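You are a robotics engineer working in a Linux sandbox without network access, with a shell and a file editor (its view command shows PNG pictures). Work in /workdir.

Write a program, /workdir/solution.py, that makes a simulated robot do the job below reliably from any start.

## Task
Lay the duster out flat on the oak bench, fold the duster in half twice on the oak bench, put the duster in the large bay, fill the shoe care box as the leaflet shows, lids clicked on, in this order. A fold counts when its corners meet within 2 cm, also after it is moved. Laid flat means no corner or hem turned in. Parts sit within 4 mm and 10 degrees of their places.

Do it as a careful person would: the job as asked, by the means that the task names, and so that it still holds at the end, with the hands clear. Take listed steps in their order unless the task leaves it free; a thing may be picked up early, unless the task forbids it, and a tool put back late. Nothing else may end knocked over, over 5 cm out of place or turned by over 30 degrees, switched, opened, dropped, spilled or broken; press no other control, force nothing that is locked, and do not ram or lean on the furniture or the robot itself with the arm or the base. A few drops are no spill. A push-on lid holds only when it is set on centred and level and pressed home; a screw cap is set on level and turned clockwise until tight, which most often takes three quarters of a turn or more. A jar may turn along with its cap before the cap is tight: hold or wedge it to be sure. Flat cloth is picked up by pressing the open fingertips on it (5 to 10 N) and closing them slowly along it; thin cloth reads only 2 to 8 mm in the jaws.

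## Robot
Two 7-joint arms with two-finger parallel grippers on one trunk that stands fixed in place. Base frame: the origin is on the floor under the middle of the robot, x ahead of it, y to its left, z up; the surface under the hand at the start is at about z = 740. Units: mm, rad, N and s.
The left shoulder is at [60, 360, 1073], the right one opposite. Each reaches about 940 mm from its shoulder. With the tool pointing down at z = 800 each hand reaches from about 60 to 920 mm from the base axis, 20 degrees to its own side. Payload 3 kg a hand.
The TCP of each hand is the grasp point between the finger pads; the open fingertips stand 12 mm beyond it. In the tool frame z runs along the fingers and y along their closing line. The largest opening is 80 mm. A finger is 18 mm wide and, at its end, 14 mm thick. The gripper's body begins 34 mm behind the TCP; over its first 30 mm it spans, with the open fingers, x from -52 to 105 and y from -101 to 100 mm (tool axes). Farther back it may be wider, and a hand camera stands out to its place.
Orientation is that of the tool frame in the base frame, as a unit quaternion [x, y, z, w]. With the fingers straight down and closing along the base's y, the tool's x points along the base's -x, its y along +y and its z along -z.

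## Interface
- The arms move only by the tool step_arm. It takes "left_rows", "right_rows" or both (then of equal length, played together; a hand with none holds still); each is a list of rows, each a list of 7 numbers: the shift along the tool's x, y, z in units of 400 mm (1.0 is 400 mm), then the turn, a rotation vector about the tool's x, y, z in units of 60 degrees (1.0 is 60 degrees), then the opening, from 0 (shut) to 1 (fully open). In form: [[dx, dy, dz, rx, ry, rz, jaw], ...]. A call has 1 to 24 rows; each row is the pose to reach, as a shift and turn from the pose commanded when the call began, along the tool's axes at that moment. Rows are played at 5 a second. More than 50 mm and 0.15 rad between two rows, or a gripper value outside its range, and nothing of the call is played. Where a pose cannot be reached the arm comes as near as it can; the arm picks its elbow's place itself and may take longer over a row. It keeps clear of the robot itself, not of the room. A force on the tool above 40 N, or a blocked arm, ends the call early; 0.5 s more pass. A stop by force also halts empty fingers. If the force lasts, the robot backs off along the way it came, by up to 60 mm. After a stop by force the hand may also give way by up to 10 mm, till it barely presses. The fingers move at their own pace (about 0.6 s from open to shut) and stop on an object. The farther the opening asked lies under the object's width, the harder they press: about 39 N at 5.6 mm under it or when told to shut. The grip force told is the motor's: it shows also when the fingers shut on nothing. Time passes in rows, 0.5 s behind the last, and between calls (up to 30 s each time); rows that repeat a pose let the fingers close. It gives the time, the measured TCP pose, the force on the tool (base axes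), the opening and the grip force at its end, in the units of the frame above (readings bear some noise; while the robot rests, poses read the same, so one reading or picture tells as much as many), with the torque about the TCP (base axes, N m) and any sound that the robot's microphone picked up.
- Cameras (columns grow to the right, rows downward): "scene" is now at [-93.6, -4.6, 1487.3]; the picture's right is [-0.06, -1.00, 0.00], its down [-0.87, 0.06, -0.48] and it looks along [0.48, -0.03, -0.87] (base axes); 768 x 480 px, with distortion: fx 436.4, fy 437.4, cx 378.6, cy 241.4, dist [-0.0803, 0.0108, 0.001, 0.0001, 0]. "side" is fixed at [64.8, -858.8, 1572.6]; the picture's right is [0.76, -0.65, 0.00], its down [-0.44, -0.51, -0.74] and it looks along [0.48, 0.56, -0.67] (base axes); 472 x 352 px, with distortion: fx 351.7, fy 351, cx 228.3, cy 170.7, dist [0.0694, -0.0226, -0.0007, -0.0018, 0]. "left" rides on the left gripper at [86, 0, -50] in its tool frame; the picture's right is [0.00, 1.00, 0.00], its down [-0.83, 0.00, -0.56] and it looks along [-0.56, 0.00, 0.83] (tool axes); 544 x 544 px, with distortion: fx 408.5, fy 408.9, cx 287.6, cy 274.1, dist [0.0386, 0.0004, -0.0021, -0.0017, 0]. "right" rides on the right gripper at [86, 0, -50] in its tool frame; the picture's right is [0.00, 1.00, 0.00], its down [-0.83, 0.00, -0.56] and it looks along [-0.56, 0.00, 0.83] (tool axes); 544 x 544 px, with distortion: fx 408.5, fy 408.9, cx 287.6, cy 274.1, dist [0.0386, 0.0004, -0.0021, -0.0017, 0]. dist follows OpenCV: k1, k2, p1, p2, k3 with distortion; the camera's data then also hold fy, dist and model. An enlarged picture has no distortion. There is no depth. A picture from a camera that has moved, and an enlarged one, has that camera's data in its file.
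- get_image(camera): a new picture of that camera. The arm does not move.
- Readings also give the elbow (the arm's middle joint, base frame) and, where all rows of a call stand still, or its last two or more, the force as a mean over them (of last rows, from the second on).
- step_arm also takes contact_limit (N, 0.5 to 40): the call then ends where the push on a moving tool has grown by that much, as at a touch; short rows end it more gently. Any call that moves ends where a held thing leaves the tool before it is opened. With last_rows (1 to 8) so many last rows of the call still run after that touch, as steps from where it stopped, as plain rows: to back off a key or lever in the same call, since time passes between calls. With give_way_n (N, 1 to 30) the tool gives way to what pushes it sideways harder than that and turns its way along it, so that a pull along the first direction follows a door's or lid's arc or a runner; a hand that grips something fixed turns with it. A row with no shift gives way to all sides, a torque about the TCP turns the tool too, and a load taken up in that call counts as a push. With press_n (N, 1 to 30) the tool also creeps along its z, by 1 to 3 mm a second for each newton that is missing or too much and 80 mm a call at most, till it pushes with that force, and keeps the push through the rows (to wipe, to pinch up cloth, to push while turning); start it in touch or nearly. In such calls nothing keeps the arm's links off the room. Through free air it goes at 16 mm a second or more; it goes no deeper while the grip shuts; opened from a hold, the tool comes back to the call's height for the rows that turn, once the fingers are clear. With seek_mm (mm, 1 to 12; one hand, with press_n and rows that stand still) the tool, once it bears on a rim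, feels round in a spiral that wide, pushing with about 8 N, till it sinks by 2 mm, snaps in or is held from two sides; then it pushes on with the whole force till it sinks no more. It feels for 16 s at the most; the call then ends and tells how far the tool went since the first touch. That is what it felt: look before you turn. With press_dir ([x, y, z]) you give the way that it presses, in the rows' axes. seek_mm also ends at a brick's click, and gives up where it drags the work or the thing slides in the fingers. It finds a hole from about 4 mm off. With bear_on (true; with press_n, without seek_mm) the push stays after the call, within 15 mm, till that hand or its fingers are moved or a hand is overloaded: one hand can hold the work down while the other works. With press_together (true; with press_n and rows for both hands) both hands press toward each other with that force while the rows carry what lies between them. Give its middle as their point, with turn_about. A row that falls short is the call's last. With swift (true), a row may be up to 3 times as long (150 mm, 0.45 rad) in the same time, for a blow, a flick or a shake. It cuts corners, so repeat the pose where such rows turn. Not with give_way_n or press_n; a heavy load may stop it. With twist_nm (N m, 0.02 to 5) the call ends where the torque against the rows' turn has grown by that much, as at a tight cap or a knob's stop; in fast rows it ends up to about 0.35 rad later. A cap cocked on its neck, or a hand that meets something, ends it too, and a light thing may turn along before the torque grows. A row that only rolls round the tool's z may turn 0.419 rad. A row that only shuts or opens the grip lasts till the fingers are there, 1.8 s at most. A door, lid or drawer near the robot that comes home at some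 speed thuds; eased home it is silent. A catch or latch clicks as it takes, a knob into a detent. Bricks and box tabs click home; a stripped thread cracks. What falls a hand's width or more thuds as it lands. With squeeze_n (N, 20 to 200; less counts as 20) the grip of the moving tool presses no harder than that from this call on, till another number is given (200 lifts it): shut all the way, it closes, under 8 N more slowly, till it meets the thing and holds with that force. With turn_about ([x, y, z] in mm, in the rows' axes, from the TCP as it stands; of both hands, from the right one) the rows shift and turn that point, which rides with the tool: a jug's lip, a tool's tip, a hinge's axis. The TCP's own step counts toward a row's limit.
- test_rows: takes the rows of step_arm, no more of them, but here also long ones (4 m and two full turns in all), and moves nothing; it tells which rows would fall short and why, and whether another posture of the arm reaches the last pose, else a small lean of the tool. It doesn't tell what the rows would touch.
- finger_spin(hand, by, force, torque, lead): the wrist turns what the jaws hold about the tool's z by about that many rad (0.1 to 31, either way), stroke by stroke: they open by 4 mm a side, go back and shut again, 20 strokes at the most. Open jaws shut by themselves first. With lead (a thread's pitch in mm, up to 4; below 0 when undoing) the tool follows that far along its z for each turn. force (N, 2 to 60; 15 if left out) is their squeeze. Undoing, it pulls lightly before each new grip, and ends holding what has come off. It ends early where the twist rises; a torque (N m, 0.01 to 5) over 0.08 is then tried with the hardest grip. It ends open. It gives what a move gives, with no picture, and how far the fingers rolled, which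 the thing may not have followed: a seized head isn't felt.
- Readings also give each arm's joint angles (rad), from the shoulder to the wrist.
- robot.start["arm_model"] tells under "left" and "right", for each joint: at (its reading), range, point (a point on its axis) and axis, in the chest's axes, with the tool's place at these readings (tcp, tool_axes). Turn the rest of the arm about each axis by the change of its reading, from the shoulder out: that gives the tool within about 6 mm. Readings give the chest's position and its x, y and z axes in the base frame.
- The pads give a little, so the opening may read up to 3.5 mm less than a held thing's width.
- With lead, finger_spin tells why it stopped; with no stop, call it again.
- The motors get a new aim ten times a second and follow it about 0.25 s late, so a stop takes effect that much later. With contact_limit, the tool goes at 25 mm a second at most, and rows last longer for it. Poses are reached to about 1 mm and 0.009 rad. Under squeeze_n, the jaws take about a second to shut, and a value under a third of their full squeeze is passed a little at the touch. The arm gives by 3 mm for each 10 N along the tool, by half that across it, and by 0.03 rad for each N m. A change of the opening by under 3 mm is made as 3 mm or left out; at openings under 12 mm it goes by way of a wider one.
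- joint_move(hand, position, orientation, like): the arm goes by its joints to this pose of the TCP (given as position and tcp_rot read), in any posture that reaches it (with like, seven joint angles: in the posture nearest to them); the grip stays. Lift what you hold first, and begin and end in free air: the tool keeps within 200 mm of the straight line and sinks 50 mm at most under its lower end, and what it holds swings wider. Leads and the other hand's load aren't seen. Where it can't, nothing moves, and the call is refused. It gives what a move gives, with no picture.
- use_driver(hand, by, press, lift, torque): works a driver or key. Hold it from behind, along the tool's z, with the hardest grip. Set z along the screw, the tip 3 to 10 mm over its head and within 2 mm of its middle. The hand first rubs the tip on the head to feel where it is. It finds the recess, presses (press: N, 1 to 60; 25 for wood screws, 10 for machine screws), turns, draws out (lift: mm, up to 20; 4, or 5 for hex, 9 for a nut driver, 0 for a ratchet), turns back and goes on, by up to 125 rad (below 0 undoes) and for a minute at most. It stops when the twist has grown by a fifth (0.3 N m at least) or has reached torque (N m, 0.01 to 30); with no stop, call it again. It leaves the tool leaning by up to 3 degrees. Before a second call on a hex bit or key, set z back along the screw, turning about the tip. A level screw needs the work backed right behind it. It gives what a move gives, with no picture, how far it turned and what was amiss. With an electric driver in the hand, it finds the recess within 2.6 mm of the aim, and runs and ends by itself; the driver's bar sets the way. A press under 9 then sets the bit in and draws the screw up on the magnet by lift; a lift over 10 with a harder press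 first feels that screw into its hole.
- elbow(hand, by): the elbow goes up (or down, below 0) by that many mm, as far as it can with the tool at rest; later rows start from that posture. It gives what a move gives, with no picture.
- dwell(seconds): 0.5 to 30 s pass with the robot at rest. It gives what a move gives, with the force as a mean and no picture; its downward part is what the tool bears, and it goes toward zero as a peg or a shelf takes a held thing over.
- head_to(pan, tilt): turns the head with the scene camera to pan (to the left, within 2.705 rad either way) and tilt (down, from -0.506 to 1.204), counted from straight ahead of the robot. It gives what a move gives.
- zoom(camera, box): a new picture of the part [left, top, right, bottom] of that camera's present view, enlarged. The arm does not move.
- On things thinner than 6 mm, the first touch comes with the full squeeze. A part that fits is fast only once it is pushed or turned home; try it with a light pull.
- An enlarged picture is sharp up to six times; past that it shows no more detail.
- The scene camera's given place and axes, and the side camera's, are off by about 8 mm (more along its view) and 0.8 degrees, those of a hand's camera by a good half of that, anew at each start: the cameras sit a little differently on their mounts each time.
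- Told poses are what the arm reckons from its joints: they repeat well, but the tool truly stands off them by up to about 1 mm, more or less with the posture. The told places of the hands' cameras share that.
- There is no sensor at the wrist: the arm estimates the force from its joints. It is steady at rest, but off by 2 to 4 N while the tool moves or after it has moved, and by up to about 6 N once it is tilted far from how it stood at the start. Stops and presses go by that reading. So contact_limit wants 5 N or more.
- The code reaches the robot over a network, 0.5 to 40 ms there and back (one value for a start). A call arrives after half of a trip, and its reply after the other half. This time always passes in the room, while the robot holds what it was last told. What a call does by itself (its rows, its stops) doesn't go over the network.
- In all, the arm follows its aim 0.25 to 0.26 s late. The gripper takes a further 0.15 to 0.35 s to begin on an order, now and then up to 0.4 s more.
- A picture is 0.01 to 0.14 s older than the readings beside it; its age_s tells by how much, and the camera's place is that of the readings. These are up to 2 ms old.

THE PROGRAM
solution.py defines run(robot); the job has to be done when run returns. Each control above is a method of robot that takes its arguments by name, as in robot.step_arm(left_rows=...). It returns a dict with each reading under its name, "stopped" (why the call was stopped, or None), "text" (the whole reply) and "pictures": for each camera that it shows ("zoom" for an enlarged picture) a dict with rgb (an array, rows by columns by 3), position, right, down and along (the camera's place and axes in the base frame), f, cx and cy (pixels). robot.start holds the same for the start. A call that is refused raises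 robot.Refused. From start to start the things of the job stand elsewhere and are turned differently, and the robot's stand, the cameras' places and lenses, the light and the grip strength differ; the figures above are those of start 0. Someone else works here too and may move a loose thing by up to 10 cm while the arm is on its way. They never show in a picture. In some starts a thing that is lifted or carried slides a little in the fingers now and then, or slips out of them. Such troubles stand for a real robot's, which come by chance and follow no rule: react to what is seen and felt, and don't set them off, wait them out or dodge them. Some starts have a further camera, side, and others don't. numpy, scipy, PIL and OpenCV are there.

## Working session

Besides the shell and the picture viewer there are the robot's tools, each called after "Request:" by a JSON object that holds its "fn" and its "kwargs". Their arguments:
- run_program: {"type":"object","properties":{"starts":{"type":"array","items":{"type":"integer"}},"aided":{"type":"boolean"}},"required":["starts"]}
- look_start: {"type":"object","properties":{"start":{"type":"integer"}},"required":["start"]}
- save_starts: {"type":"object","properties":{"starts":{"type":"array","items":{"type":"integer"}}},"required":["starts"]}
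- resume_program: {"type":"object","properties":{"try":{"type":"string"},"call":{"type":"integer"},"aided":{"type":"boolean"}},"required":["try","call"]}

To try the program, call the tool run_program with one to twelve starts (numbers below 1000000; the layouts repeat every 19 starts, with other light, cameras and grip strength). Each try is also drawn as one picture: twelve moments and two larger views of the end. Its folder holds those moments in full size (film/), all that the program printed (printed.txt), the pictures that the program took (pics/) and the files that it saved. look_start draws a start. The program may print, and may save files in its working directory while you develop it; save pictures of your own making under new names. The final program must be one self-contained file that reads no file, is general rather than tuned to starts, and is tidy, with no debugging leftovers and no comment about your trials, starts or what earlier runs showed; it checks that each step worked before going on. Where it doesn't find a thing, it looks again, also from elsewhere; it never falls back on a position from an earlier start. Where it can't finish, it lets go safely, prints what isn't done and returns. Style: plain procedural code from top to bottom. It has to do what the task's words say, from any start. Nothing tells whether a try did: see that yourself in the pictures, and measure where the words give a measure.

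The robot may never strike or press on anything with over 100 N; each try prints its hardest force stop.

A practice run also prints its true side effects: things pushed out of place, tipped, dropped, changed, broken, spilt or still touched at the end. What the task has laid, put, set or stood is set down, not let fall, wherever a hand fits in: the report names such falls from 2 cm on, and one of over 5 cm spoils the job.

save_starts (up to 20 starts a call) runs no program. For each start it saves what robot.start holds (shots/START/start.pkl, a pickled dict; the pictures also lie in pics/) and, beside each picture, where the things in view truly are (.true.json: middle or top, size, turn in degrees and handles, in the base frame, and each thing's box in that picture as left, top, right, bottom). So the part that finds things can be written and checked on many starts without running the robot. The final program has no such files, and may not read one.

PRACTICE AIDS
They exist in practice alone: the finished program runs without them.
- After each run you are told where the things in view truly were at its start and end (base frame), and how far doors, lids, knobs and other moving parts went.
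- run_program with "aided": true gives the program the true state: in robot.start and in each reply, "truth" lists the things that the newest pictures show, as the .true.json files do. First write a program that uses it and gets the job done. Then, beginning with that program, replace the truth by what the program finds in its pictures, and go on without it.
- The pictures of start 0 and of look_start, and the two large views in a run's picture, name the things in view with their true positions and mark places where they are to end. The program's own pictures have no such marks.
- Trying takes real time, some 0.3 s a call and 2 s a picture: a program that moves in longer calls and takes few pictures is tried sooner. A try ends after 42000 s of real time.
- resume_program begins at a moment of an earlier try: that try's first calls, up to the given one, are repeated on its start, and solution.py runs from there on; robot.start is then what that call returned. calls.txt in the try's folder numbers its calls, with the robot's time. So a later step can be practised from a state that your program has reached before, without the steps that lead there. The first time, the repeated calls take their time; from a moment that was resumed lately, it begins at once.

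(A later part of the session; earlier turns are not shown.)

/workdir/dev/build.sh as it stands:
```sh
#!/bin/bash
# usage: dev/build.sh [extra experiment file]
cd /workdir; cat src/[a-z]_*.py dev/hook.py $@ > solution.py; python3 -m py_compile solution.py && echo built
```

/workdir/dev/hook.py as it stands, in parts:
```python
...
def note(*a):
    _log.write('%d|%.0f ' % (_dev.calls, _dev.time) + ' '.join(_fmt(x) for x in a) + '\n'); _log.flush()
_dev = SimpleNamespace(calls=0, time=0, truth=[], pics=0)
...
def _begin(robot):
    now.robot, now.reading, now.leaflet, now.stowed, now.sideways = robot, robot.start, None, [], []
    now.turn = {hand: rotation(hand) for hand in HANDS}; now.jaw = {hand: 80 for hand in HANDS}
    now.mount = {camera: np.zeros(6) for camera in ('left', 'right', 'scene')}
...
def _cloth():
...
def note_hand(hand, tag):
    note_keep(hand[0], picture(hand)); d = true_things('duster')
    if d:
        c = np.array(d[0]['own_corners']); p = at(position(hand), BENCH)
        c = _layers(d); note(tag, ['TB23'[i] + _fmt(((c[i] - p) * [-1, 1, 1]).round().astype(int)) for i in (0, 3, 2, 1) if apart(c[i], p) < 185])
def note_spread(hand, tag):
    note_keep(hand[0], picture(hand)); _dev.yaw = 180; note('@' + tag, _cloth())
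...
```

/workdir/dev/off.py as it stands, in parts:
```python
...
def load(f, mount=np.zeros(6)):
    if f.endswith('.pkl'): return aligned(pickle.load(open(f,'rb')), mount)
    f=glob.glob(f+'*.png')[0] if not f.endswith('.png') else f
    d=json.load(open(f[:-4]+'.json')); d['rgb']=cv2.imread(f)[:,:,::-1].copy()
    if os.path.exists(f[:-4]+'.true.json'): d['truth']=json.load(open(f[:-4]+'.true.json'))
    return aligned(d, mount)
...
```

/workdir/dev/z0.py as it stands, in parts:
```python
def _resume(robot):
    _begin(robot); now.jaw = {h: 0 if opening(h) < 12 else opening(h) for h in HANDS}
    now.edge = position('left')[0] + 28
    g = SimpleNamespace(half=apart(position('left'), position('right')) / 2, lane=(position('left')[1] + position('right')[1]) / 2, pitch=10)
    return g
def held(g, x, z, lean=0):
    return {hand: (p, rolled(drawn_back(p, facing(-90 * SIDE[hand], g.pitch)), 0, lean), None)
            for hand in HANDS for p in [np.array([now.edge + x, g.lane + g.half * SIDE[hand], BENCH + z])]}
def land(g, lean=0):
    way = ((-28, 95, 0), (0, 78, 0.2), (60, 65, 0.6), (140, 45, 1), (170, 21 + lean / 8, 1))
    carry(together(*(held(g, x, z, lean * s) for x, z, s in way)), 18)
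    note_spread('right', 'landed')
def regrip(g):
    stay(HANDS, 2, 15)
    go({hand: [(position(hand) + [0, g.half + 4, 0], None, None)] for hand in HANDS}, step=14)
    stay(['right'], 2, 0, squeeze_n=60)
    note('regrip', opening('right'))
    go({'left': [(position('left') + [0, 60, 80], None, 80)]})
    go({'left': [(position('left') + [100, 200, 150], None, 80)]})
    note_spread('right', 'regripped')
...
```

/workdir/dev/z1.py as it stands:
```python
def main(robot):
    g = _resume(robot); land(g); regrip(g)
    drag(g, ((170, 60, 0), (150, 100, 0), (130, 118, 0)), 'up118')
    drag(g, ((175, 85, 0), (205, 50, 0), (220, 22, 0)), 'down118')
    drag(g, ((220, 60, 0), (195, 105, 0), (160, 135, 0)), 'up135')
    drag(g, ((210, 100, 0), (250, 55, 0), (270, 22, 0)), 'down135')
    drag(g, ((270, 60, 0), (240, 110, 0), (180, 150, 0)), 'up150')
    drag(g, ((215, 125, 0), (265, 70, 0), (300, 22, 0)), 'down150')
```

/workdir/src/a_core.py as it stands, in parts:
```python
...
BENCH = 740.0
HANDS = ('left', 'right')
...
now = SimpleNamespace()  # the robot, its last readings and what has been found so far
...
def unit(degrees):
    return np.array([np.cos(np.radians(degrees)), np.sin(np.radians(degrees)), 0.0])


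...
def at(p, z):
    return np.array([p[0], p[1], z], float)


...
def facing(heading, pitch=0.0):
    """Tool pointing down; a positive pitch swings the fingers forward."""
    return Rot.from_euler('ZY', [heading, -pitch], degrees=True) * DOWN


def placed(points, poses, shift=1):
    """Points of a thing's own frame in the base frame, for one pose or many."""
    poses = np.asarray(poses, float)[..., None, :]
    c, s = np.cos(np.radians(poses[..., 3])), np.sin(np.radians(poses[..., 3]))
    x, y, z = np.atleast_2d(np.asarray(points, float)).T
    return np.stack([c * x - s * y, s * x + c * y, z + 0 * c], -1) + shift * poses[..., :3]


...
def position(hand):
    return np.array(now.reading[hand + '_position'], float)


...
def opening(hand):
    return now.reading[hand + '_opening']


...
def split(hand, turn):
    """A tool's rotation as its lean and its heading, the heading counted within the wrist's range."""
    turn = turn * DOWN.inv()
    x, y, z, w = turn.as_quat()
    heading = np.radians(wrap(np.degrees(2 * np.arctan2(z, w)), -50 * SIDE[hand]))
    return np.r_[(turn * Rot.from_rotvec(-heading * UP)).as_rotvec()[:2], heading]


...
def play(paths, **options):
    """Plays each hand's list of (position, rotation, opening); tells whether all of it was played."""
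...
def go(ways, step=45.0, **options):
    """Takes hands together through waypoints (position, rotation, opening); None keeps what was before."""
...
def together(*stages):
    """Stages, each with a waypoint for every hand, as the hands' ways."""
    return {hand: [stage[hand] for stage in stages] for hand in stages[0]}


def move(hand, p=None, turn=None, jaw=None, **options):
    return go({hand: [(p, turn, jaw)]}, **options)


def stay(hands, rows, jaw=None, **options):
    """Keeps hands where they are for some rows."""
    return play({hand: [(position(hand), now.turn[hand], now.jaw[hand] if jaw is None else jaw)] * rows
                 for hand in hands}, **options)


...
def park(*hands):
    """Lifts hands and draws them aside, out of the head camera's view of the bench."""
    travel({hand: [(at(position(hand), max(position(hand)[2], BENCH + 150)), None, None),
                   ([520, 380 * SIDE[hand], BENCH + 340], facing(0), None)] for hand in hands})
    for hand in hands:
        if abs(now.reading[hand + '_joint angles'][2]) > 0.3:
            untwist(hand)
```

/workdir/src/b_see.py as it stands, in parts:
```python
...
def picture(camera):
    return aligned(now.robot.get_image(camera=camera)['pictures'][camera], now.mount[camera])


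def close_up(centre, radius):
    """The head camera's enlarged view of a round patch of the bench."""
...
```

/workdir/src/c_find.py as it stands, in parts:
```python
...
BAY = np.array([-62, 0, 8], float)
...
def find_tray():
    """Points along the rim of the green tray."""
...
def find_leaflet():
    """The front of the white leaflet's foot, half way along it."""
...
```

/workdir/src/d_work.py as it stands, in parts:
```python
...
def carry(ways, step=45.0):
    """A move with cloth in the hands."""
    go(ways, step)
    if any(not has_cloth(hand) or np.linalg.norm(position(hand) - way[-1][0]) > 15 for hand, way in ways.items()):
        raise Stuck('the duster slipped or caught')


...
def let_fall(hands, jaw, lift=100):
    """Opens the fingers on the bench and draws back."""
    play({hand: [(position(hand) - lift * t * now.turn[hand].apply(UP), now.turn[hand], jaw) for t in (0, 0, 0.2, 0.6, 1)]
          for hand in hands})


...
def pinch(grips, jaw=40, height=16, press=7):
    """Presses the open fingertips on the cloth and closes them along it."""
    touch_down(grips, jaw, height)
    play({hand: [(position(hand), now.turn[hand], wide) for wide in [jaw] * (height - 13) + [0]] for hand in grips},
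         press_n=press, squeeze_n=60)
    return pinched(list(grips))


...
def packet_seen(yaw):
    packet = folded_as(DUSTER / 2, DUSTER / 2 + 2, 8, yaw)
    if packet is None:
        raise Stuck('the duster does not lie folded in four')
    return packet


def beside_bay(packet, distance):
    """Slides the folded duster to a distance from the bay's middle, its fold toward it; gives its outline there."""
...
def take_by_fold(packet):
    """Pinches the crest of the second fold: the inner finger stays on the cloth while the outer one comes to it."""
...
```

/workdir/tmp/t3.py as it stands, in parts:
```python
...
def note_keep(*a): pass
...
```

Request:
{"fn": "resume_program", "kwargs": {"try": "070_start517", "call": 104, "aided": true}}

```text
start 517: the program ran to its end; ended at 189 s after 20 calls; force stops 0; side effects: sc cloth is still touched; picture: runs/072_start517/film.png
truly, at the start (base frame, mm): duster middle [489.0, 12.0, 758.0], its own corners [[554.0, -77.0, 757.0], [499.0, -24.0, 741.0], [414.0, 29.0, 741.0], [452.0, -86.0, 746.0]], 27% lying open; oak bench top [695.0, -12.0, 740.0], turned -90.0 degrees; large bay top [537.0, -342.0, 748.0], turned -97.0 degrees; shoe care box middle [599.0, -350.0, 758.0], turned -97.0 degrees; polish tin middle [510.0, 244.0, 755.0], turned -90.0 degrees; polish tin middle [510.0, 394.0, 755.0], turned -90.0 degrees; polish tin middle [510.0, 319.0, 755.0], turned -90.0 degrees; polish dauber middle [725.0, 339.0, 790.0], turned -90.0 degrees; polish dauber middle [725.0, 399.0, 790.0], turned -90.0 degrees; shining brush middle [668.0, 279.0, 763.0], turned -90.0 degrees; polish lid middle [595.0, 319.0, 750.0], turned -90.0 degrees; polish lid middle [595.0, 244.0, 750.0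], turned -90.0 degrees; polish lid middle [595.0, 394.0, 750.0], turned -90.0 degrees; polish tray middle [610.0, 319.0, 756.0], turned -90.0 degrees; shoe care leaflet middle [825.0, -12.0, 873.0], turned -90.0 degrees
truly, at the end (base frame, mm): duster middle [539.0, 104.0, 745.0], its own corners [[498.0, 12.0, 741.0], [525.0, 35.0, 741.0], [507.0, 15.0, 745.0], [495.0, 17.0, 743.0]], 24% lying open; oak bench top [695.0, -12.0, 740.0], turned -90.0 degrees; large bay top [537.0, -342.0, 748.0], turned -97.0 degrees; shoe care box middle [599.0, -350.0, 758.0], turned -97.0 degrees; polish tin middle [510.0, 244.0, 755.0], turned -90.0 degrees; polish tin middle [510.0, 394.0, 755.0], turned -90.0 degrees; polish tin middle [510.0, 319.0, 755.0], turned -90.0 degrees; polish dauber middle [725.0, 339.0, 790.0], turned -90.0 degrees; polish dauber middle [725.0, 399.0, 790.0], turned -90.0 degrees; shining brush middle [668.0, 279.0, 763.0], turned -90.0 degrees; polish lid middle [595.0, 319.0, 750.0], turned -90.0 degrees; polish lid middle [595.0, 244.0, 750.0], turned -90.0 degrees; polish lid middle [595.0, 394.0, 750.0], turned -90.0 degrees; shoe care leaflet middle [825.0, -12.0, 873.0], turned -90.0 degrees; polish tray middle [610.0, 319.0, 756.0], turned -90.0 degrees; yellow t-shirt middle [792.0, 599.0, 772.0], its own corners (two of the hem, then the upper outer ends) [[871.0, 603.0, 741.0], [799.0, 595.0, 741.0], [743.0, 698.0, 741.0], [846.0, 522.0, 741.0]], the middle of its top edge [708.0, 622.0, 745.0], 20% lying open
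```

```bash
cd /workdir; d=$(ls -dt runs/* | head -1); echo $d; cut -c1-200 $d/log.txt
```

```text
runs/072_start517
2|162 @landed SPREAD 24/24[[-18,-9,-1],[-5,-1,2],[1,5,1]] z742
5|168 regrip 3.8
8|172 @regripped SPREAD 23/23[[-18,-6,-1],[-14,-3,3],[2,5,2]] z742
10|174 @up118 SPREAD 34/34[[-28,15,0],[-8,3,11],[4,3,1]] z743
12|177 @down118 SPREAD 32/32[[-25,20,0],[-12,2,5],[3,4,3]] z741
14|179 @up135 SPREAD 39/39[[-21,30,13],[6,2,16],[5,6,0]] z750
16|183 @down135 SPREAD 33/33[[-25,21,0],[-9,3,5],[3,5,3]] z741
18|186 @up150 SPREAD 39/39[[-15,28,17],[15,3,15],[4,6,1]] z765
20|188 @down150 SPREAD 35/35[[-27,23,0],[-9,3,4],[3,5,2]] z741
20|188 END real 1458.2
```

```bash
cd /workdir; ls runs/072_start517; python3 dev/pics.py 2>&1 | tail -3; sed -n 1,30p dev/pics.py
```

```text
calls.txt
film
film.png
log.txt
my_002r.pkl
my_008r.pkl
my_010r.pkl
my_012r.pkl
my_014r.pkl
my_016r.pkl
my_018r.pkl
my_020r.pkl
pics
printed.txt
solution.py
    W, cols = int(sys.argv[1]), int(sys.argv[2]); ims = []
                  ~~~~~~~~^^^
IndexError: list index out of range
# usage: pics.py px cols run_start:name,name ...   (names like 045l; a bare letter or * pattern is globbed)
exec(open('/workdir/dev/off.py').read())
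W, cols = int(sys.argv[1]), int(sys.argv[2]); ims = []
for arg in sys.argv[3:]:
    d, names = arg.split(':'); run, k = d.split('_'); fs = sorted(glob.glob(f'runs/{run}_start{k}/my_*.pkl'))
    sel = []
    for n in names.split(','):
        if '~' in n: a, b = n.split('~'); sel += fs[int(a or 0):int(b) if b else None]
        else: sel.append(fs[int(n)] if int(n) < len(fs) else None)
    for f in sel:
        if f is None: ims.append(np.zeros((W, W, 3), np.uint8)); continue
        p = load(f); t = things(p, 'duster') if p.get('truth') else []; im = p['rgb'][:, :, ::-1].copy()
        if im.shape[0] != im.shape[1]:
            if t:
                uv = project(p, np.array(t[0]['own_corners'] + t[0]['corners'])); (x0, y0), (x1, y1) = uv.min(0), uv.max(0)
                s = int(max(x1 - x0, y1 - y0) + 60); im = cv2.getRectSubPix(im, (s, s), (float(x0 + x1) / 2, float(y0 + y1) / 2))
            else: im = im[:, 144:624]
        im = cv2.resize(im, (W, W), interpolation=cv2.INTER_AREA if im.shape[0] > W else cv2.INTER_CUBIC)
        cv2.putText(im, f'{k}:{fs.index(f)}:{f[-8:-4]}', (3, 14), 0, 0.5, (255, 255, 0), 1, cv2.LINE_AA); ims.append(im)
mont('tmp/m.png', ims, cols, W)
```

```bash
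cd /workdir && python3 dev/pics.py 400 4 072_517:0~8
```

```text
(no output)
```

View /workdir/tmp/m.png

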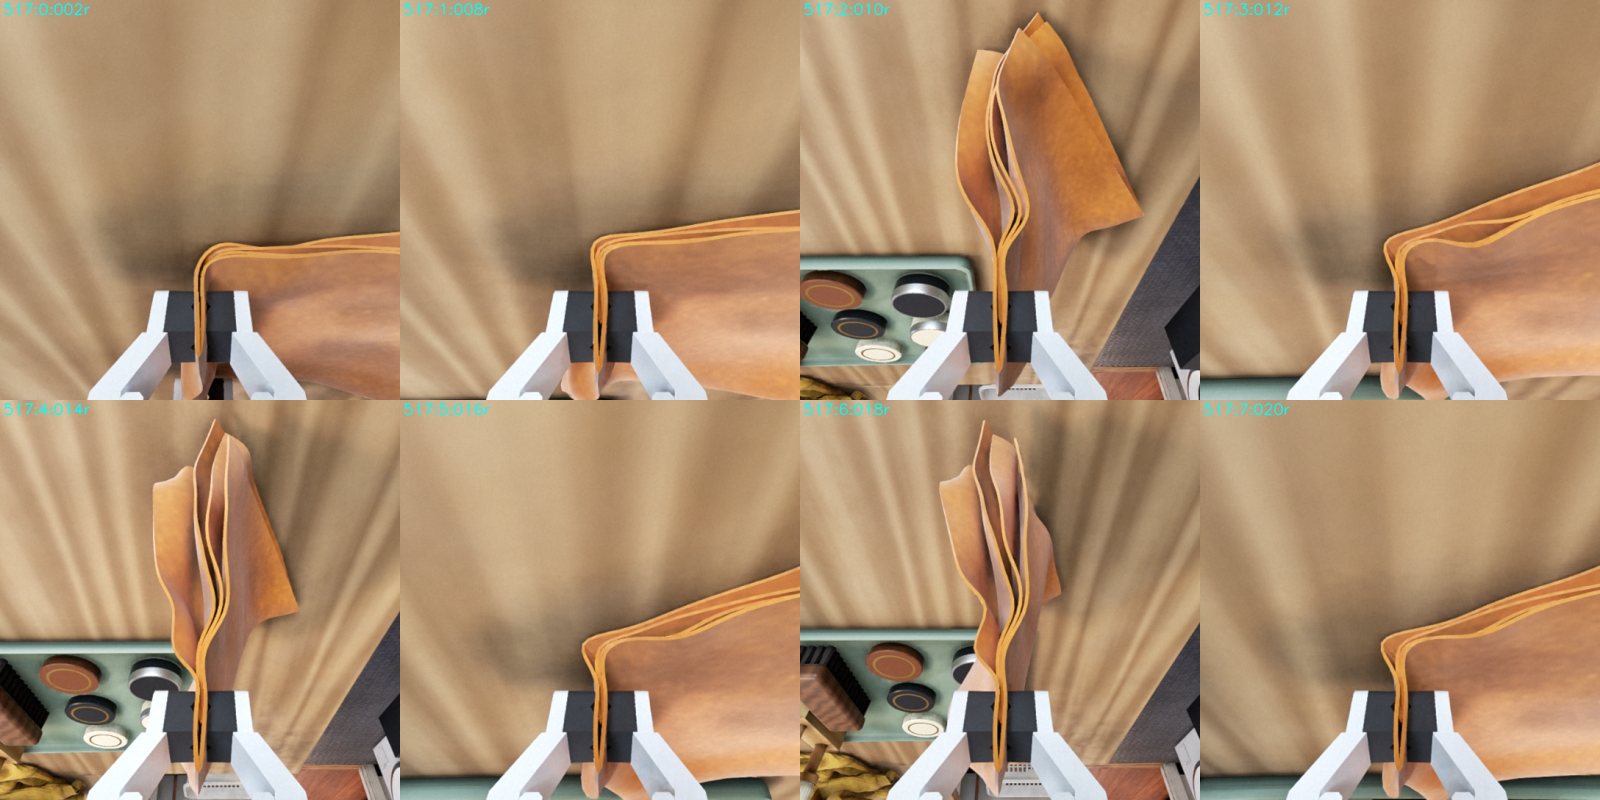

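```bash
cd /workdir && cat > tmp/hang.py <<'E'
exec(open('/workdir/dev/off.py').read())
import re
ims=[]
for a in sys.argv[1:]:
    run,k=a.split('_'); d=f'runs/{run}_start{k}'
    c=int(re.search(r'(\d+)\|\d+ hang \[',open(d+'/log.txt').read()).group(1))
    p=load(f'{d}/my_{c:03d}r.pkl'); im=p['rgb'][:,:,::-1].copy()
    im=cv2.resize(im[20:544,170:410],None,fx=1.6,fy=1.6,interpolation=cv2.INTER_CUBIC)
    cv2.putText(im,k,(3,18),0,0.7,(255,255,0),2); ims.append(im)
cv2.imwrite('tmp/m.png',np.vstack([np.hstack(ims[i:i+4]) for i in range(0,len(ims),4)]))
E
python3 tmp/hang.py 070_517 070_522 070_516 070_519 070_514 070_518 071_533 071_539
```

```text
(no output)
```

View /workdir/tmp/m.png

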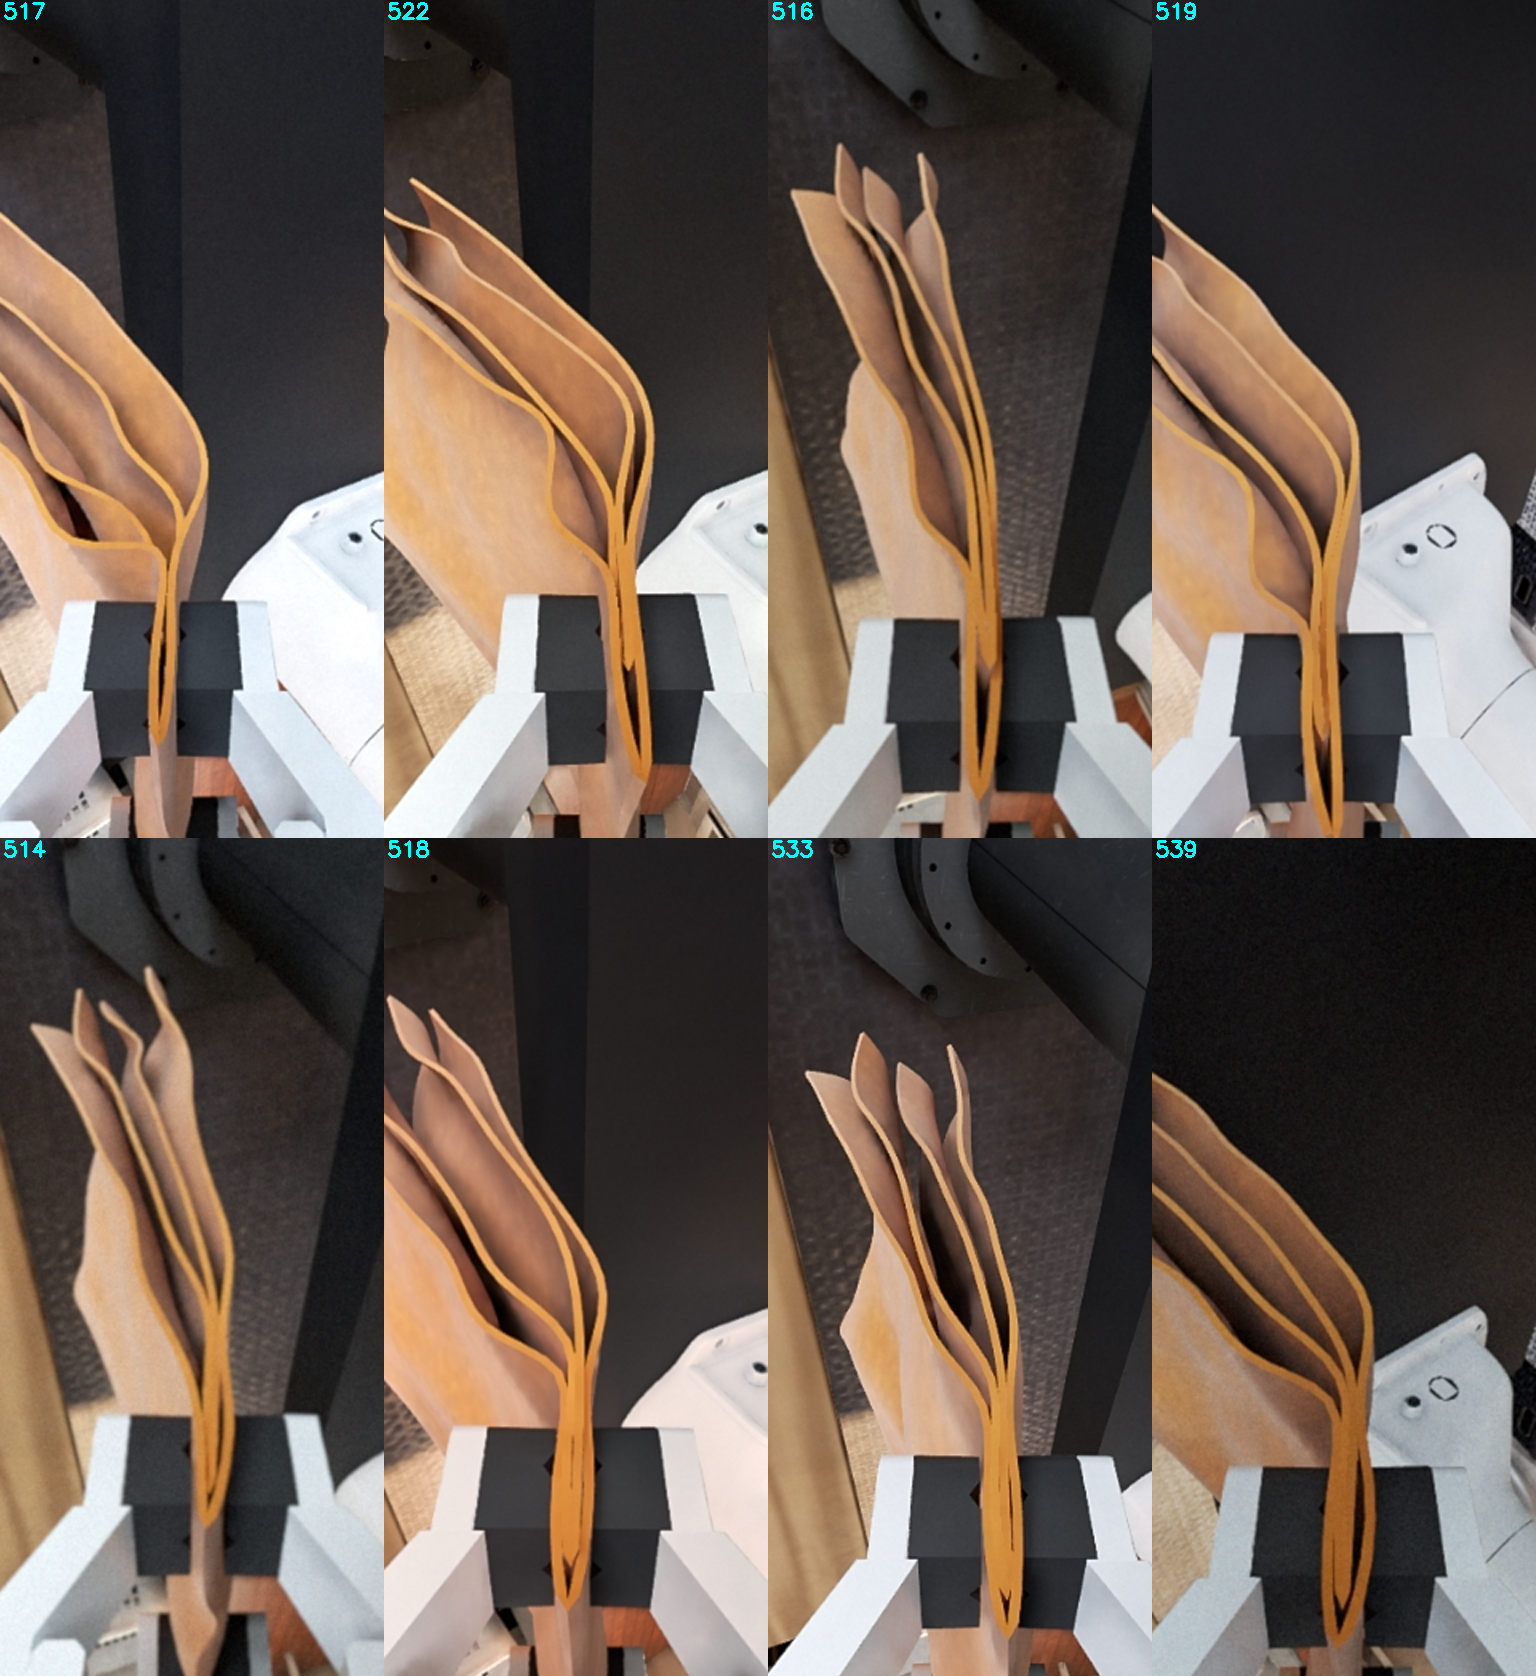

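```bash
cd /workdir && cat > dev/z1.py <<'E'
def main(robot):
    g = _resume(robot); lean = 32
    way = ((-28, 95, 0), (0, 78, 0.3), (60, 65, 0.8), (110, 52, 1), (150, 45, 1))
    carry(together(*(held(g, x, z, lean * s) for x, z, s in way)), 18)
    note_spread('right', 'leaned')
    carry(together(*(held(g, x, z, lean * s) for x, z, s in ((162, 36, 0.5), (170, 21, 0)))), 18)
    note_spread('right', 'landed')
    regrip(g)
    let_fall(['right'], 30); note_spread('right', 'free')
E
dev/build.sh dev/z0.py dev/z1.py
```

```text
built
```

Request:
{"fn": "resume_program", "kwargs": {"try": "070_start517", "call": 104, "aided": true}}

```text
start 517: the program ran to its end; ended at 175 s after 12 calls; force stops 0; side effects: none; picture: runs/073_start517/film.png
truly, at the start (base frame, mm): duster middle [489.0, 12.0, 758.0], its own corners [[554.0, -77.0, 757.0], [499.0, -24.0, 741.0], [414.0, 29.0, 741.0], [452.0, -86.0, 746.0]], 27% lying open; oak bench top [695.0, -12.0, 740.0], turned -90.0 degrees; large bay top [537.0, -342.0, 748.0], turned -97.0 degrees; shoe care box middle [599.0, -350.0, 758.0], turned -97.0 degrees; polish tin middle [510.0, 244.0, 755.0], turned -90.0 degrees; polish tin middle [510.0, 394.0, 755.0], turned -90.0 degrees; polish tin middle [510.0, 319.0, 755.0], turned -90.0 degrees; polish dauber middle [725.0, 339.0, 790.0], turned -90.0 degrees; polish dauber middle [725.0, 399.0, 790.0], turned -90.0 degrees; shining brush middle [668.0, 279.0, 763.0], turned -90.0 degrees; polish lid middle [595.0, 319.0, 750.0], turned -90.0 degrees; polish lid middle [595.0, 244.0, 750.0], turned -90.0 degrees; polish lid middle [595.0, 394.0, 750.0], turned -90.0 degrees; polish tray middle [610.0, 319.0, 756.0], turned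 -90.0 degrees; shoe care leaflet middle [825.0, -12.0, 873.0], turned -90.0 degrees
truly, at the end (base frame, mm): duster middle [422.0, 65.0, 744.0], its own corners [[355.0, -11.0, 742.0], [373.0, -17.0, 741.0], [368.0, -12.0, 745.0], [353.0, -5.0, 744.0]], 27% lying open; oak bench top [695.0, -12.0, 740.0], turned -90.0 degrees; large bay top [537.0, -342.0, 748.0], turned -97.0 degrees; shoe care box middle [599.0, -350.0, 758.0], turned -97.0 degrees; polish tin middle [510.0, 244.0, 755.0], turned -90.0 degrees; polish tin middle [510.0, 394.0, 755.0], turned -90.0 degrees; polish tin middle [510.0, 319.0, 755.0], turned -90.0 degrees; polish dauber middle [725.0, 339.0, 790.0], turned -90.0 degrees; polish dauber middle [725.0, 399.0, 790.0], turned -90.0 degrees; shining brush middle [668.0, 279.0, 763.0], turned -90.0 degrees; polish lid middle [595.0, 319.0, 750.0], turned -90.0 degrees; polish lid middle [595.0, 244.0, 750.0], turned -90.0 degrees; polish lid middle [595.0, 394.0, 750.0], turned -90.0 degrees; polish tray middle [610.0, 319.0, 756.0], turned -90.0 degrees; shoe care leaflet middle [825.0, -12.0, 873.0], turned -90.0 degrees; yellow t-shirt middle [792.0, 599.0, 772.0], its own corners (two of the hem, then the upper outer ends) [[871.0, 603.0, 741.0], [799.0, 595.0, 741.0], [743.0, 698.0, 741.0], [846.0, 522.0, 741.0]], the middle of its top edge [708.0, 622.0, 745.0], 20% lying open
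```

```bash
cd /workdir; d=$(ls -dt runs/* | head -1); echo $d; cut -c1-200 $d/log.txt
```

```text
runs/073_start517
2|163 @leaned SPREAD 22/21[[-17,-7,-1],[-9,-2,3],[0,6,2]] z742
4|164 @landed SPREAD 23/23[[-17,-7,0],[-5,1,3],[1,7,2]] z741
7|170 regrip 3.8
10|173 @regripped SPREAD 23/22[[-18,-6,0],[-14,-2,4],[1,6,2]] z741
12|175 @free SPREAD 24/23[[-18,-6,-1],[-13,-1,3],[2,6,2]] z742
12|175 END real 224.6
```

```bash
cd /workdir && grep -E "mount|found|slide from|crest|spine|drawn|pinched" runs/070_start517/log.txt | cut -c1-150
cat >> dev/z0.py <<'E'
def _known(run):
    t = open('/workdir/runs/%s/log.txt' % run).read()
    for cam, m in zip(('left', 'right', 'scene'), re.findall(r'mount (\[.*?\]) (\[.*?\])', t)):
        now.mount[cam] = np.r_[json.loads(m[0]), np.radians(np.array(json.loads(m[1])) / 10)]
    now.box = np.array(json.loads(re.search(r'found (\[.*?\])', t).group(1)))
    now.view = picture('scene'); now.tray = find_tray(); now.leaflet = find_leaflet()
def spread_at(tag, yaw):
    note_keep('r', picture('right')); _dev.yaw = yaw; note('@' + tag, _cloth())
    note_keep('s', close_up(position('right'), 170))
E
cat > dev/z1.py <<'E'
def main(robot):
    g = _resume(robot); land(g); regrip(g)
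    now.duster = at(position('right') - [50, 0, 0], BENCH)
    let_fall(['right'], 30); park(*HANDS); _known('070_start517')
    packet = beside_bay(packet_seen(180), 222)
    take_by_fold(packet); spread_at('pinched', packet.yaw)
    def over_bay(y, z, share):
        way = now.box[3] + 90 + share * (packet.yaw - now.box[3] - 90)
        return at(placed(BAY, now.box)[0] + y * unit(way), BENCH + z), facing(way - 90), None
    go({'right': [(at(position('right') - 10 * unit(packet.yaw), BENCH + 50), facing(packet.yaw - 90), None), over_bay(105, 75, 1)]}, 22)
    spread_at('105', packet.yaw)
    for point in ((75, 75, 1), (50, 75, 1), (28, 66, 0.85), (5, 57, 0.7), (-20, 49, 0.5), (-46, 41, 0.3), (-66, 29, 0)):
        go({'right': [over_bay(*point)]}, 22); spread_at(str(point[0]), packet.yaw)
E
dev/build.sh dev/z0.py dev/z1.py
```

```text
23|19 mount [-2.6,-4.2,-3.7] [-7.1,0.11,-0.97] 30 err 17.0
23|19 mount [-2.8,-4.2,-3.7] [-7.1,0.87,-2.3] 30 err 17.2
23|19 mount [-2.8,-4.2,-3.7] [-7.0,1.0,-2.5] 30 err 16.7
23|19 mount [1.6,0.03,-14.1] [1.7,3.7,1.6] 25 err 35.3
23|19 mount [3.2,-0.49,-14.9] [-0.04,0.49,2.4] 25 err 15.3
23|19 mount [3.3,-0.50,-14.7] [-0.09,0.26,2.5] 25 err 14.7
25|34 mount [6.4,2.9,0.94] [3.7,2.0,-11.6] 11 err 2.0
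27|34 found [596.9,-349.3,740.0,-7.3] [black,brown,cream] [black,cream] {('tin', 'brown'): [509.6, 392.1, 766.0, 0.0], ('tin', 'black'): [510.1, 242.2
34|52 pinched [[left,[544.2,-69.0,755.9],1.8]]
43|63 pinched [[right,[486.7,-72.1,753.9],2.4]]
63|98 pinched [[left,[353.6,160.1,754.1],2.4],[right,[350.4,-97.2,756.4],3.5]]
89|131 slide from 754.3 6.6 -88.7
101|153 pinched [[left,[479.2,76.9,764.7],3.8],[right,[480.7,-25.8,764.5],3.5]]
125|198 slide from 756.3 6.0 -117.4
134|211 spine [0.16,0.99,0.00] 2.1
136|213 on crest 758.7 -0.20
139|222 pinched [[right,[552.9,-176.7,758.8],4.9]]
141|223 crest [T[27,113,1],3[48,143,1],2[43,143,4],B[50,135,7]]
144|227 drawn 4.5 [-0.41,-66.5,21.1]
built
```

Request:
{"fn": "resume_program", "kwargs": {"try": "070_start517", "call": 104, "aided": true}}

```text
start 517: the program ran to its end; ended at 232 s after 69 calls; force stops 0; side effects: sc cloth is still touched; picture: runs/074_start517/film.png
truly, at the start (base frame, mm): duster middle [489.0, 12.0, 758.0], its own corners [[554.0, -77.0, 757.0], [499.0, -24.0, 741.0], [414.0, 29.0, 741.0], [452.0, -86.0, 746.0]], 27% lying open; oak bench top [695.0, -12.0, 740.0], turned -90.0 degrees; large bay top [537.0, -342.0, 748.0], turned -97.0 degrees; shoe care box middle [599.0, -350.0, 758.0], turned -97.0 degrees; polish tin middle [510.0, 244.0, 755.0], turned -90.0 degrees; polish tin middle [510.0, 394.0, 755.0], turned -90.0 degrees; polish tin middle [510.0, 319.0, 755.0], turned -90.0 degrees; polish dauber middle [725.0, 339.0, 790.0], turned -90.0 degrees; polish dauber middle [725.0, 399.0, 790.0], turned -90.0 degrees; shining brush middle [668.0, 279.0, 763.0], turned -90.0 degrees; polish lid middle [595.0, 319.0, 750.0], turned -90.0 degrees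; polish lid middle [595.0, 244.0, 750.0], turned -90.0 degrees; polish lid middle [595.0, 394.0, 750.0], turned -90.0 degrees; polish tray middle [610.0, 319.0, 756.0], turned -90.0 degrees; shoe care leaflet middle [825.0, -12.0, 873.0], turned -90.0 degrees
truly, at the end (base frame, mm): duster middle [525.0, -324.0, 752.0], its own corners [[463.0, -243.0, 751.0], [458.0, -256.0, 749.0], [458.0, -260.0, 753.0], [469.0, -243.0, 754.0]], 26% lying open; oak bench top [695.0, -12.0, 740.0], turned -90.0 degrees; large bay top [537.0, -342.0, 748.0], turned -97.0 degrees; shoe care box middle [599.0, -350.0, 758.0], turned -97.0 degrees; polish tin middle [510.0, 244.0, 755.0], turned -90.0 degrees; polish tin middle [510.0, 394.0, 755.0], turned -90.0 degrees; polish tin middle [510.0, 319.0, 755.0], turned -90.0 degrees; polish dauber middle [725.0, 339.0, 790.0], turned -90.0 degrees; polish dauber middle [725.0, 399.0, 790.0], turned -90.0 degrees; shining brush middle [668.0, 279.0, 763.0], turned -90.0 degrees; polish lid middle [595.0, 319.0, 750.0], turned -90.0 degrees; polish lid middle [595.0, 244.0, 750.0], turned -90.0 degrees; polish lid middle [595.0, 394.0, 750.0], turned -90.0 degrees; polish tray middle [610.0, 319.0, 756.0], turned -90.0 degrees
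```

```bash
cd /workdir; d=$(ls -dt runs/* | head -1); echo $d; cut -c1-160 $d/log.txt
```

```text
runs/074_start517
2|162 @landed SPREAD 23/23[[-18,-7,0],[-5,-1,3],[1,6,2]] z741
5|168 regrip 3.8
8|171 @regripped SPREAD 23/23[[-18,-6,0],[-15,-3,4],[2,5,3]] z741
11|180 untwisted left [-0.03,-0.26,-0.02,2.3,-0.01,1.1,-0.04]
12|182 untwisted right [-0.02,-0.27,-0.02,2.3,-0.00,1.1,-0.04]
15|182 box? [-25.6,14.3,0.00,-0.52] 0.62
16|182 SPREAD 23/23[[-17,-8,-1],[-14,-5,4],[1,5,2]] z742 [[151,152,167,145],10,187]
19|192 slide from 756.6 7.0 -104.7
23|202 untwisted right [-0.07,-0.27,0.03,2.3,0.01,1.1,-0.05]
26|202 SPREAD 24/23[[-18,-8,-1],[-13,-4,3],[2,5,2]] z742 [[148,162,161,138],10,81]
29|207 slide from 756.7 5.7 1.5
35|213 SPREAD 24/23[[-17,-8,-1],[-14,-3,3],[2,6,2]] z742 [[148,162,161,137],10,82]
37|216 spine [-2.0,-14.1,0.00] 3.1
39|219 on crest 758.4 1.0
41|223 pinched [[right,[528.2,-178.3,758.9],1.8]]
43|224 crest [T[40,132,1],3[30,148,2],2[24,148,4],B[36,136,5]]
44|224 @pinched SPREAD 24/23[[-17,-8,-1],[-13,-3,3],[2,6,2]] z742
47|225 @105 SPREAD 24/24[[-18,-8,-1],[-15,-4,3],[2,6,2]] z742
50|227 @75 SPREAD 24/24[[-18,-8,-1],[-15,-4,3],[2,6,2]] z742
53|228 @50 SPREAD 24/23[[-18,-7,0],[-16,-4,3],[2,6,2]] z741
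56|228 @28 SPREAD 24/24[[-19,-6,0],[-16,-5,4],[2,5,1]] z741
59|230 @5 SPREAD 24/24[[-21,-4,0],[-13,-4,13],[1,6,1]] z741
62|230 @-20 SPREAD 21/16[[-13,-4,-8],[-14,-1,-3],[-1,7,5]] z784
65|231 @-46 SPREAD 26/11[[-4,-2,-20],[-7,-2,-10],[1,6,4]] z769
68|232 @-66 SPREAD 20/20[[-14,-3,-2],[-18,-3,2],[1,6,3]] z751
69|232 END real 724.4
```

```bash
cd /workdir
sed -n '88,102p' runs/070_start517/calls.txt | cut -c1-60; awk -F'|' '$1>=86 && $1<=104' runs/070_start517/log.txt | cut -c1-170; grep -n "def fold_middle" -A22 dev/d_work_070.py.txt | cut -c1-150
```

```text
88 129.6 s step_arm
89 131.1 s step_arm
90 135.0 s step_arm
91 135.9 s step_arm
92 139.7 s step_arm
93 139.7 s get_image
94 139.9 s zoom
95 140.1 s zoom
96 144.5 s step_arm
97 145.6 s step_arm
98 147.3 s step_arm
99 150.2 s step_arm
100 151.5 s step_arm
101 152.6 s step_arm
102 153.3 s step_arm
86|123 FOLD1 L[-7,1,14] R[-5,-4,4][741,741] [[143,296,154,295],3,-1]
89|131 slide from 754.3 6.6 -88.7
95|140 FOLD1 L[0,8,14] R[-4,5,4][741,741] [[294,147,298,150],9,1]
95|140 M true-est 3.4
98|147 pressing [[755.5,5.3],[756.4,7.4]]
101|153 pinched [[left,[479.2,76.9,764.7],3.8],[right,[480.7,-25.8,764.5],3.5]]
104|158 hang [T[-25,-12,51],3[-5,-16,34],2[5,-9,38],B[17,-23,53]]
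104|158 [3.8,3.5]
264:def fold_middle(strip):
265-    """Lifts the strip by its middle, so that its halves hang together, and draws them over the bench's edge onto it."""
266-    note('M', 'true-est', (np.mean(true_things('duster')[0]['own_corners'], 0) - strip.middle)[0])
267-    way, width, v = strip.yaw, strip.sides[1::2].mean(), variant() % 2
268-    half, pitch = 52.5, 10
269-    middle = strip.middle + (width / 2 - 19.5 - half) * unit(way - 90)
270-    touch_down({hand: (middle + half * unit(way + 90 * SIDE[hand]), facing(way - 90 * SIDE[hand], pitch)) for hand in HANDS}, 80, 19)
271-
272-    # The fingers raise a tall pleat while they press, and shut on it only when they are off the bench.
273-    stay(HANDS, 6, press_n=8)
274-    note('pressing', [(position(hand)[2], force(hand)[2]) for hand in HANDS])
275-    play({hand: [(position(hand), now.turn[hand], jaw) for jaw in (80, 13)] for hand in HANDS}, press_n=8, squeeze_n=60)
276-    go({hand: [(at(position(hand), BENCH + 28), None, max(13, opening(hand)))] for hand in HANDS})
277-    stay(HANDS, 2, 0, squeeze_n=60)
278-    if not pinched(HANDS):
279-        raise Stuck("the duster's middle could not be picked up")
280-    half = apart(position('left'), position('right')) / 2
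281-    x, y, _ = (position('left') + position('right')) / 2
282-
283-    def held_at(x, y, z, way=0.0, hands=HANDS):
284-        return {hand: (p, drawn_back(p, facing(way - 90 * SIDE[hand], pitch)), None)
285-                for hand in hands for p in [at([x, y, 0] + half * unit(way + 90 * SIDE[hand]), BENCH + z)]}
286-
```

```bash
cd /workdir && cat >> dev/z0.py <<'E'
def _resume2(robot):
    _begin(robot); now.jaw = {h: 80 for h in HANDS}
def jaws(seq, press=8, tag=None):
    play({hand: [(position(hand), now.turn[hand], jaw) for jaw in seq] for hand in HANDS}, press_n=press, squeeze_n=60)
    note('jaws', seq, [opening(h) for h in HANDS], [position(h)[2] for h in HANDS]); note_keep('r', picture('right'))
def clamp_and_hang(z=28):
    go({hand: [(at(position(hand), BENCH + z), None, max(13, opening(hand)))] for hand in HANDS})
    note_keep('r', picture('right'))
    stay(HANDS, 3, 0, squeeze_n=60); note('clamped', [opening(h) for h in HANDS]); note_keep('r', picture('right'))
    go({hand: [(at(position(hand), BENCH + 180), None, None)] for hand in HANDS}, 25)
    note_hand('right', 'hang')
E
cat > dev/z1.py <<'E'
def main(robot):
    _resume2(robot); stay(HANDS, 6, press_n=8); note_keep('r', picture('right'))
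    jaws((80, 13)); jaws((13, 38)); clamp_and_hang()
E
dev/build.sh dev/z0.py dev/z1.py
```

```text
built
```

Request:
{"fn": "resume_program", "kwargs": {"try": "070_start517", "call": 97, "aided": true}}

```text
start 517: the program ran to its end; ended at 157 s after 12 calls; force stops 0; side effects: sc cloth is still touched; picture: runs/075_start517/film.png
truly, at the start (base frame, mm): duster middle [489.0, 12.0, 758.0], its own corners [[554.0, -77.0, 757.0], [499.0, -24.0, 741.0], [414.0, 29.0, 741.0], [452.0, -86.0, 746.0]], 27% lying open; oak bench top [695.0, -12.0, 740.0], turned -90.0 degrees; large bay top [537.0, -342.0, 748.0], turned -97.0 degrees; shoe care box middle [599.0, -350.0, 758.0], turned -97.0 degrees; polish tin middle [510.0, 244.0, 755.0], turned -90.0 degrees; polish tin middle [510.0, 394.0, 755.0], turned -90.0 degrees; polish tin middle [510.0, 319.0, 755.0], turned -90.0 degrees; polish dauber middle [725.0, 339.0, 790.0], turned -90.0 degrees; polish dauber middle [725.0, 399.0, 790.0], turned -90.0 degrees; shining brush middle [668.0, 279.0, 763.0], turned -90.0 degrees; polish lid middle [595.0, 319.0, 750.0], turned -90.0 degrees; polish lid middle [595.0, 244.0, 750.0], turned -90.0 degrees; polish lid middle [595.0, 394.0, 750.0], turned -90.0 degrees; polish tray middle [610.0, 319.0, 756.0], turned -90.0 degrees; shoe care leaflet middle [825.0, -12.0, 873.0], turned -90.0 degrees
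truly, at the end (base frame, mm): duster middle [480.0, 27.0, 847.0], its own corners [[486.0, -32.0, 767.0], [506.0, -35.0, 783.0], [465.0, -42.0, 782.0], [484.0, -32.0, 773.0]], 7% lying open; oak bench top [695.0, -12.0, 740.0], turned -90.0 degrees; large bay top [537.0, -342.0, 748.0], turned -97.0 degrees; shoe care box middle [599.0, -350.0, 758.0], turned -97.0 degrees; polish tin middle [510.0, 244.0, 755.0], turned -90.0 degrees; polish tin middle [510.0, 394.0, 755.0], turned -90.0 degrees; polish tin middle [510.0, 319.0, 755.0], turned -90.0 degrees; polish dauber middle [725.0, 339.0, 790.0], turned -90.0 degrees; polish dauber middle [725.0, 399.0, 790.0], turned -90.0 degrees; shining brush middle [668.0, 279.0, 763.0], turned -90.0 degrees; polish lid middle [595.0, 319.0, 750.0], turned -90.0 degrees; polish lid middle [595.0, 244.0, 750.0], turned -90.0 degrees; polish lid middle [595.0, 394.0, 750.0], turned -90.0 degrees; polish tray middle [610.0, 319.0, 756.0], turned -90.0 degrees; shoe care leaflet middle [825.0, -12.0, 873.0], turned -90.0 degrees
```

```bash
cd /workdir; d=$(ls -dt runs/* | head -1); echo $d; cut -c1-160 $d/log.txt; cat > tmp/seq.py <<'E'
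exec(open('/workdir/dev/off.py').read())
rows=[]
for d in sys.argv[1:]:
    ims=[]
    for f in sorted(glob.glob(glob.glob(f'runs/{d}_start*')[0]+'/my_*r.pkl')):
        im=load(f)['rgb'][:,:,::-1].copy()[230:544,130:450]; im=cv2.resize(im,(300,294),interpolation=cv2.INTER_AREA)
        cv2.putText(im,d+':'+f[-8:-5],(3,18),0,0.6,(255,255,0),2); ims.append(im)
    rows.append(ims[-6:])
n=max(map(len,rows))
cv2.imwrite('tmp/m.png',np.vstack([np.hstack(r+[0*r[0]]*(n-len(r))) for r in rows]))
E
python3 tmp/seq.py $(basename $d | cut -c1-3)
```

```text
runs/075_start517
3|150 jaws [80,13] [12.2,14.0] [755.6,756.2]
5|152 jaws [13,38] [38.1,38.1] [755.5,756.3]
9|154 clamped [4.2,3.1]
12|157 hang [T[-25,-9,43],3[-5,-6,27],2[-3,-6,33],B[16,-16,42]]
12|157 END real 1061.8
```

View /workdir/tmp/m.png

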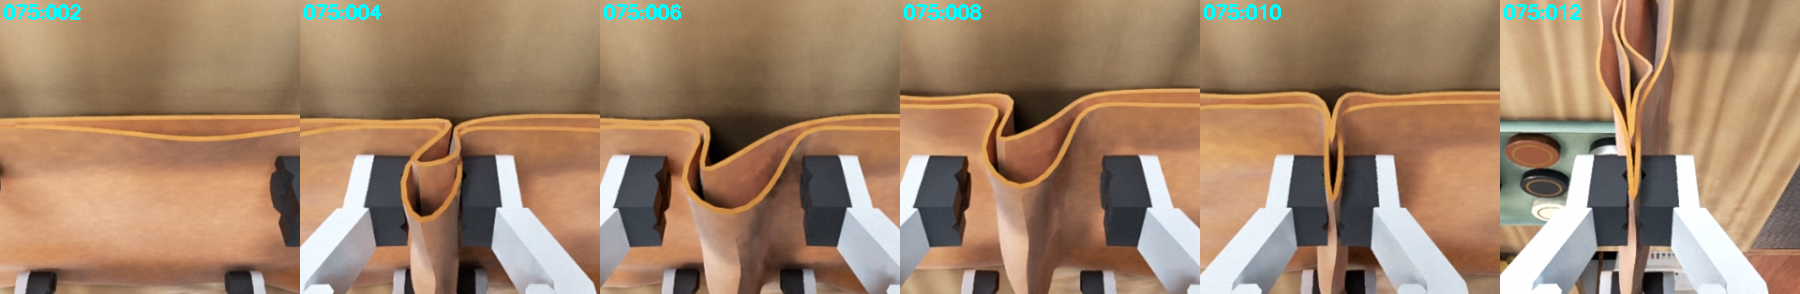

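```bash
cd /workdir
cat > dev/z1.py <<'E'
def main(robot):
    _resume2(robot); v = int(open('/workdir/tmp/v.txt').read()); open('/workdir/tmp/v.txt', 'w').write(str(v + 1)); note('V', v)
    press = 8
    if v == 0: move('right', position('right') + [0, -8, 0])
    if v == 1: press = 18
    if v == 2:
        go({'right': [(position('right') + [0, 0, 8], facing(91, 0), None)], 'left': [(position('left') + [0, 14, 8], None, None)]})
        go({'right': [(position('right') + [0, 0, -8], None, None)], 'left': [(position('left') + [0, 0, -8], None, None)]})
    stay(HANDS, 6, press_n=press); note_keep('r', picture('right'))
    jaws((80, 13), press); clamp_and_hang()
E
echo 0 > tmp/v.txt; dev/build.sh dev/z0.py dev/z1.py
```

```text
built
```

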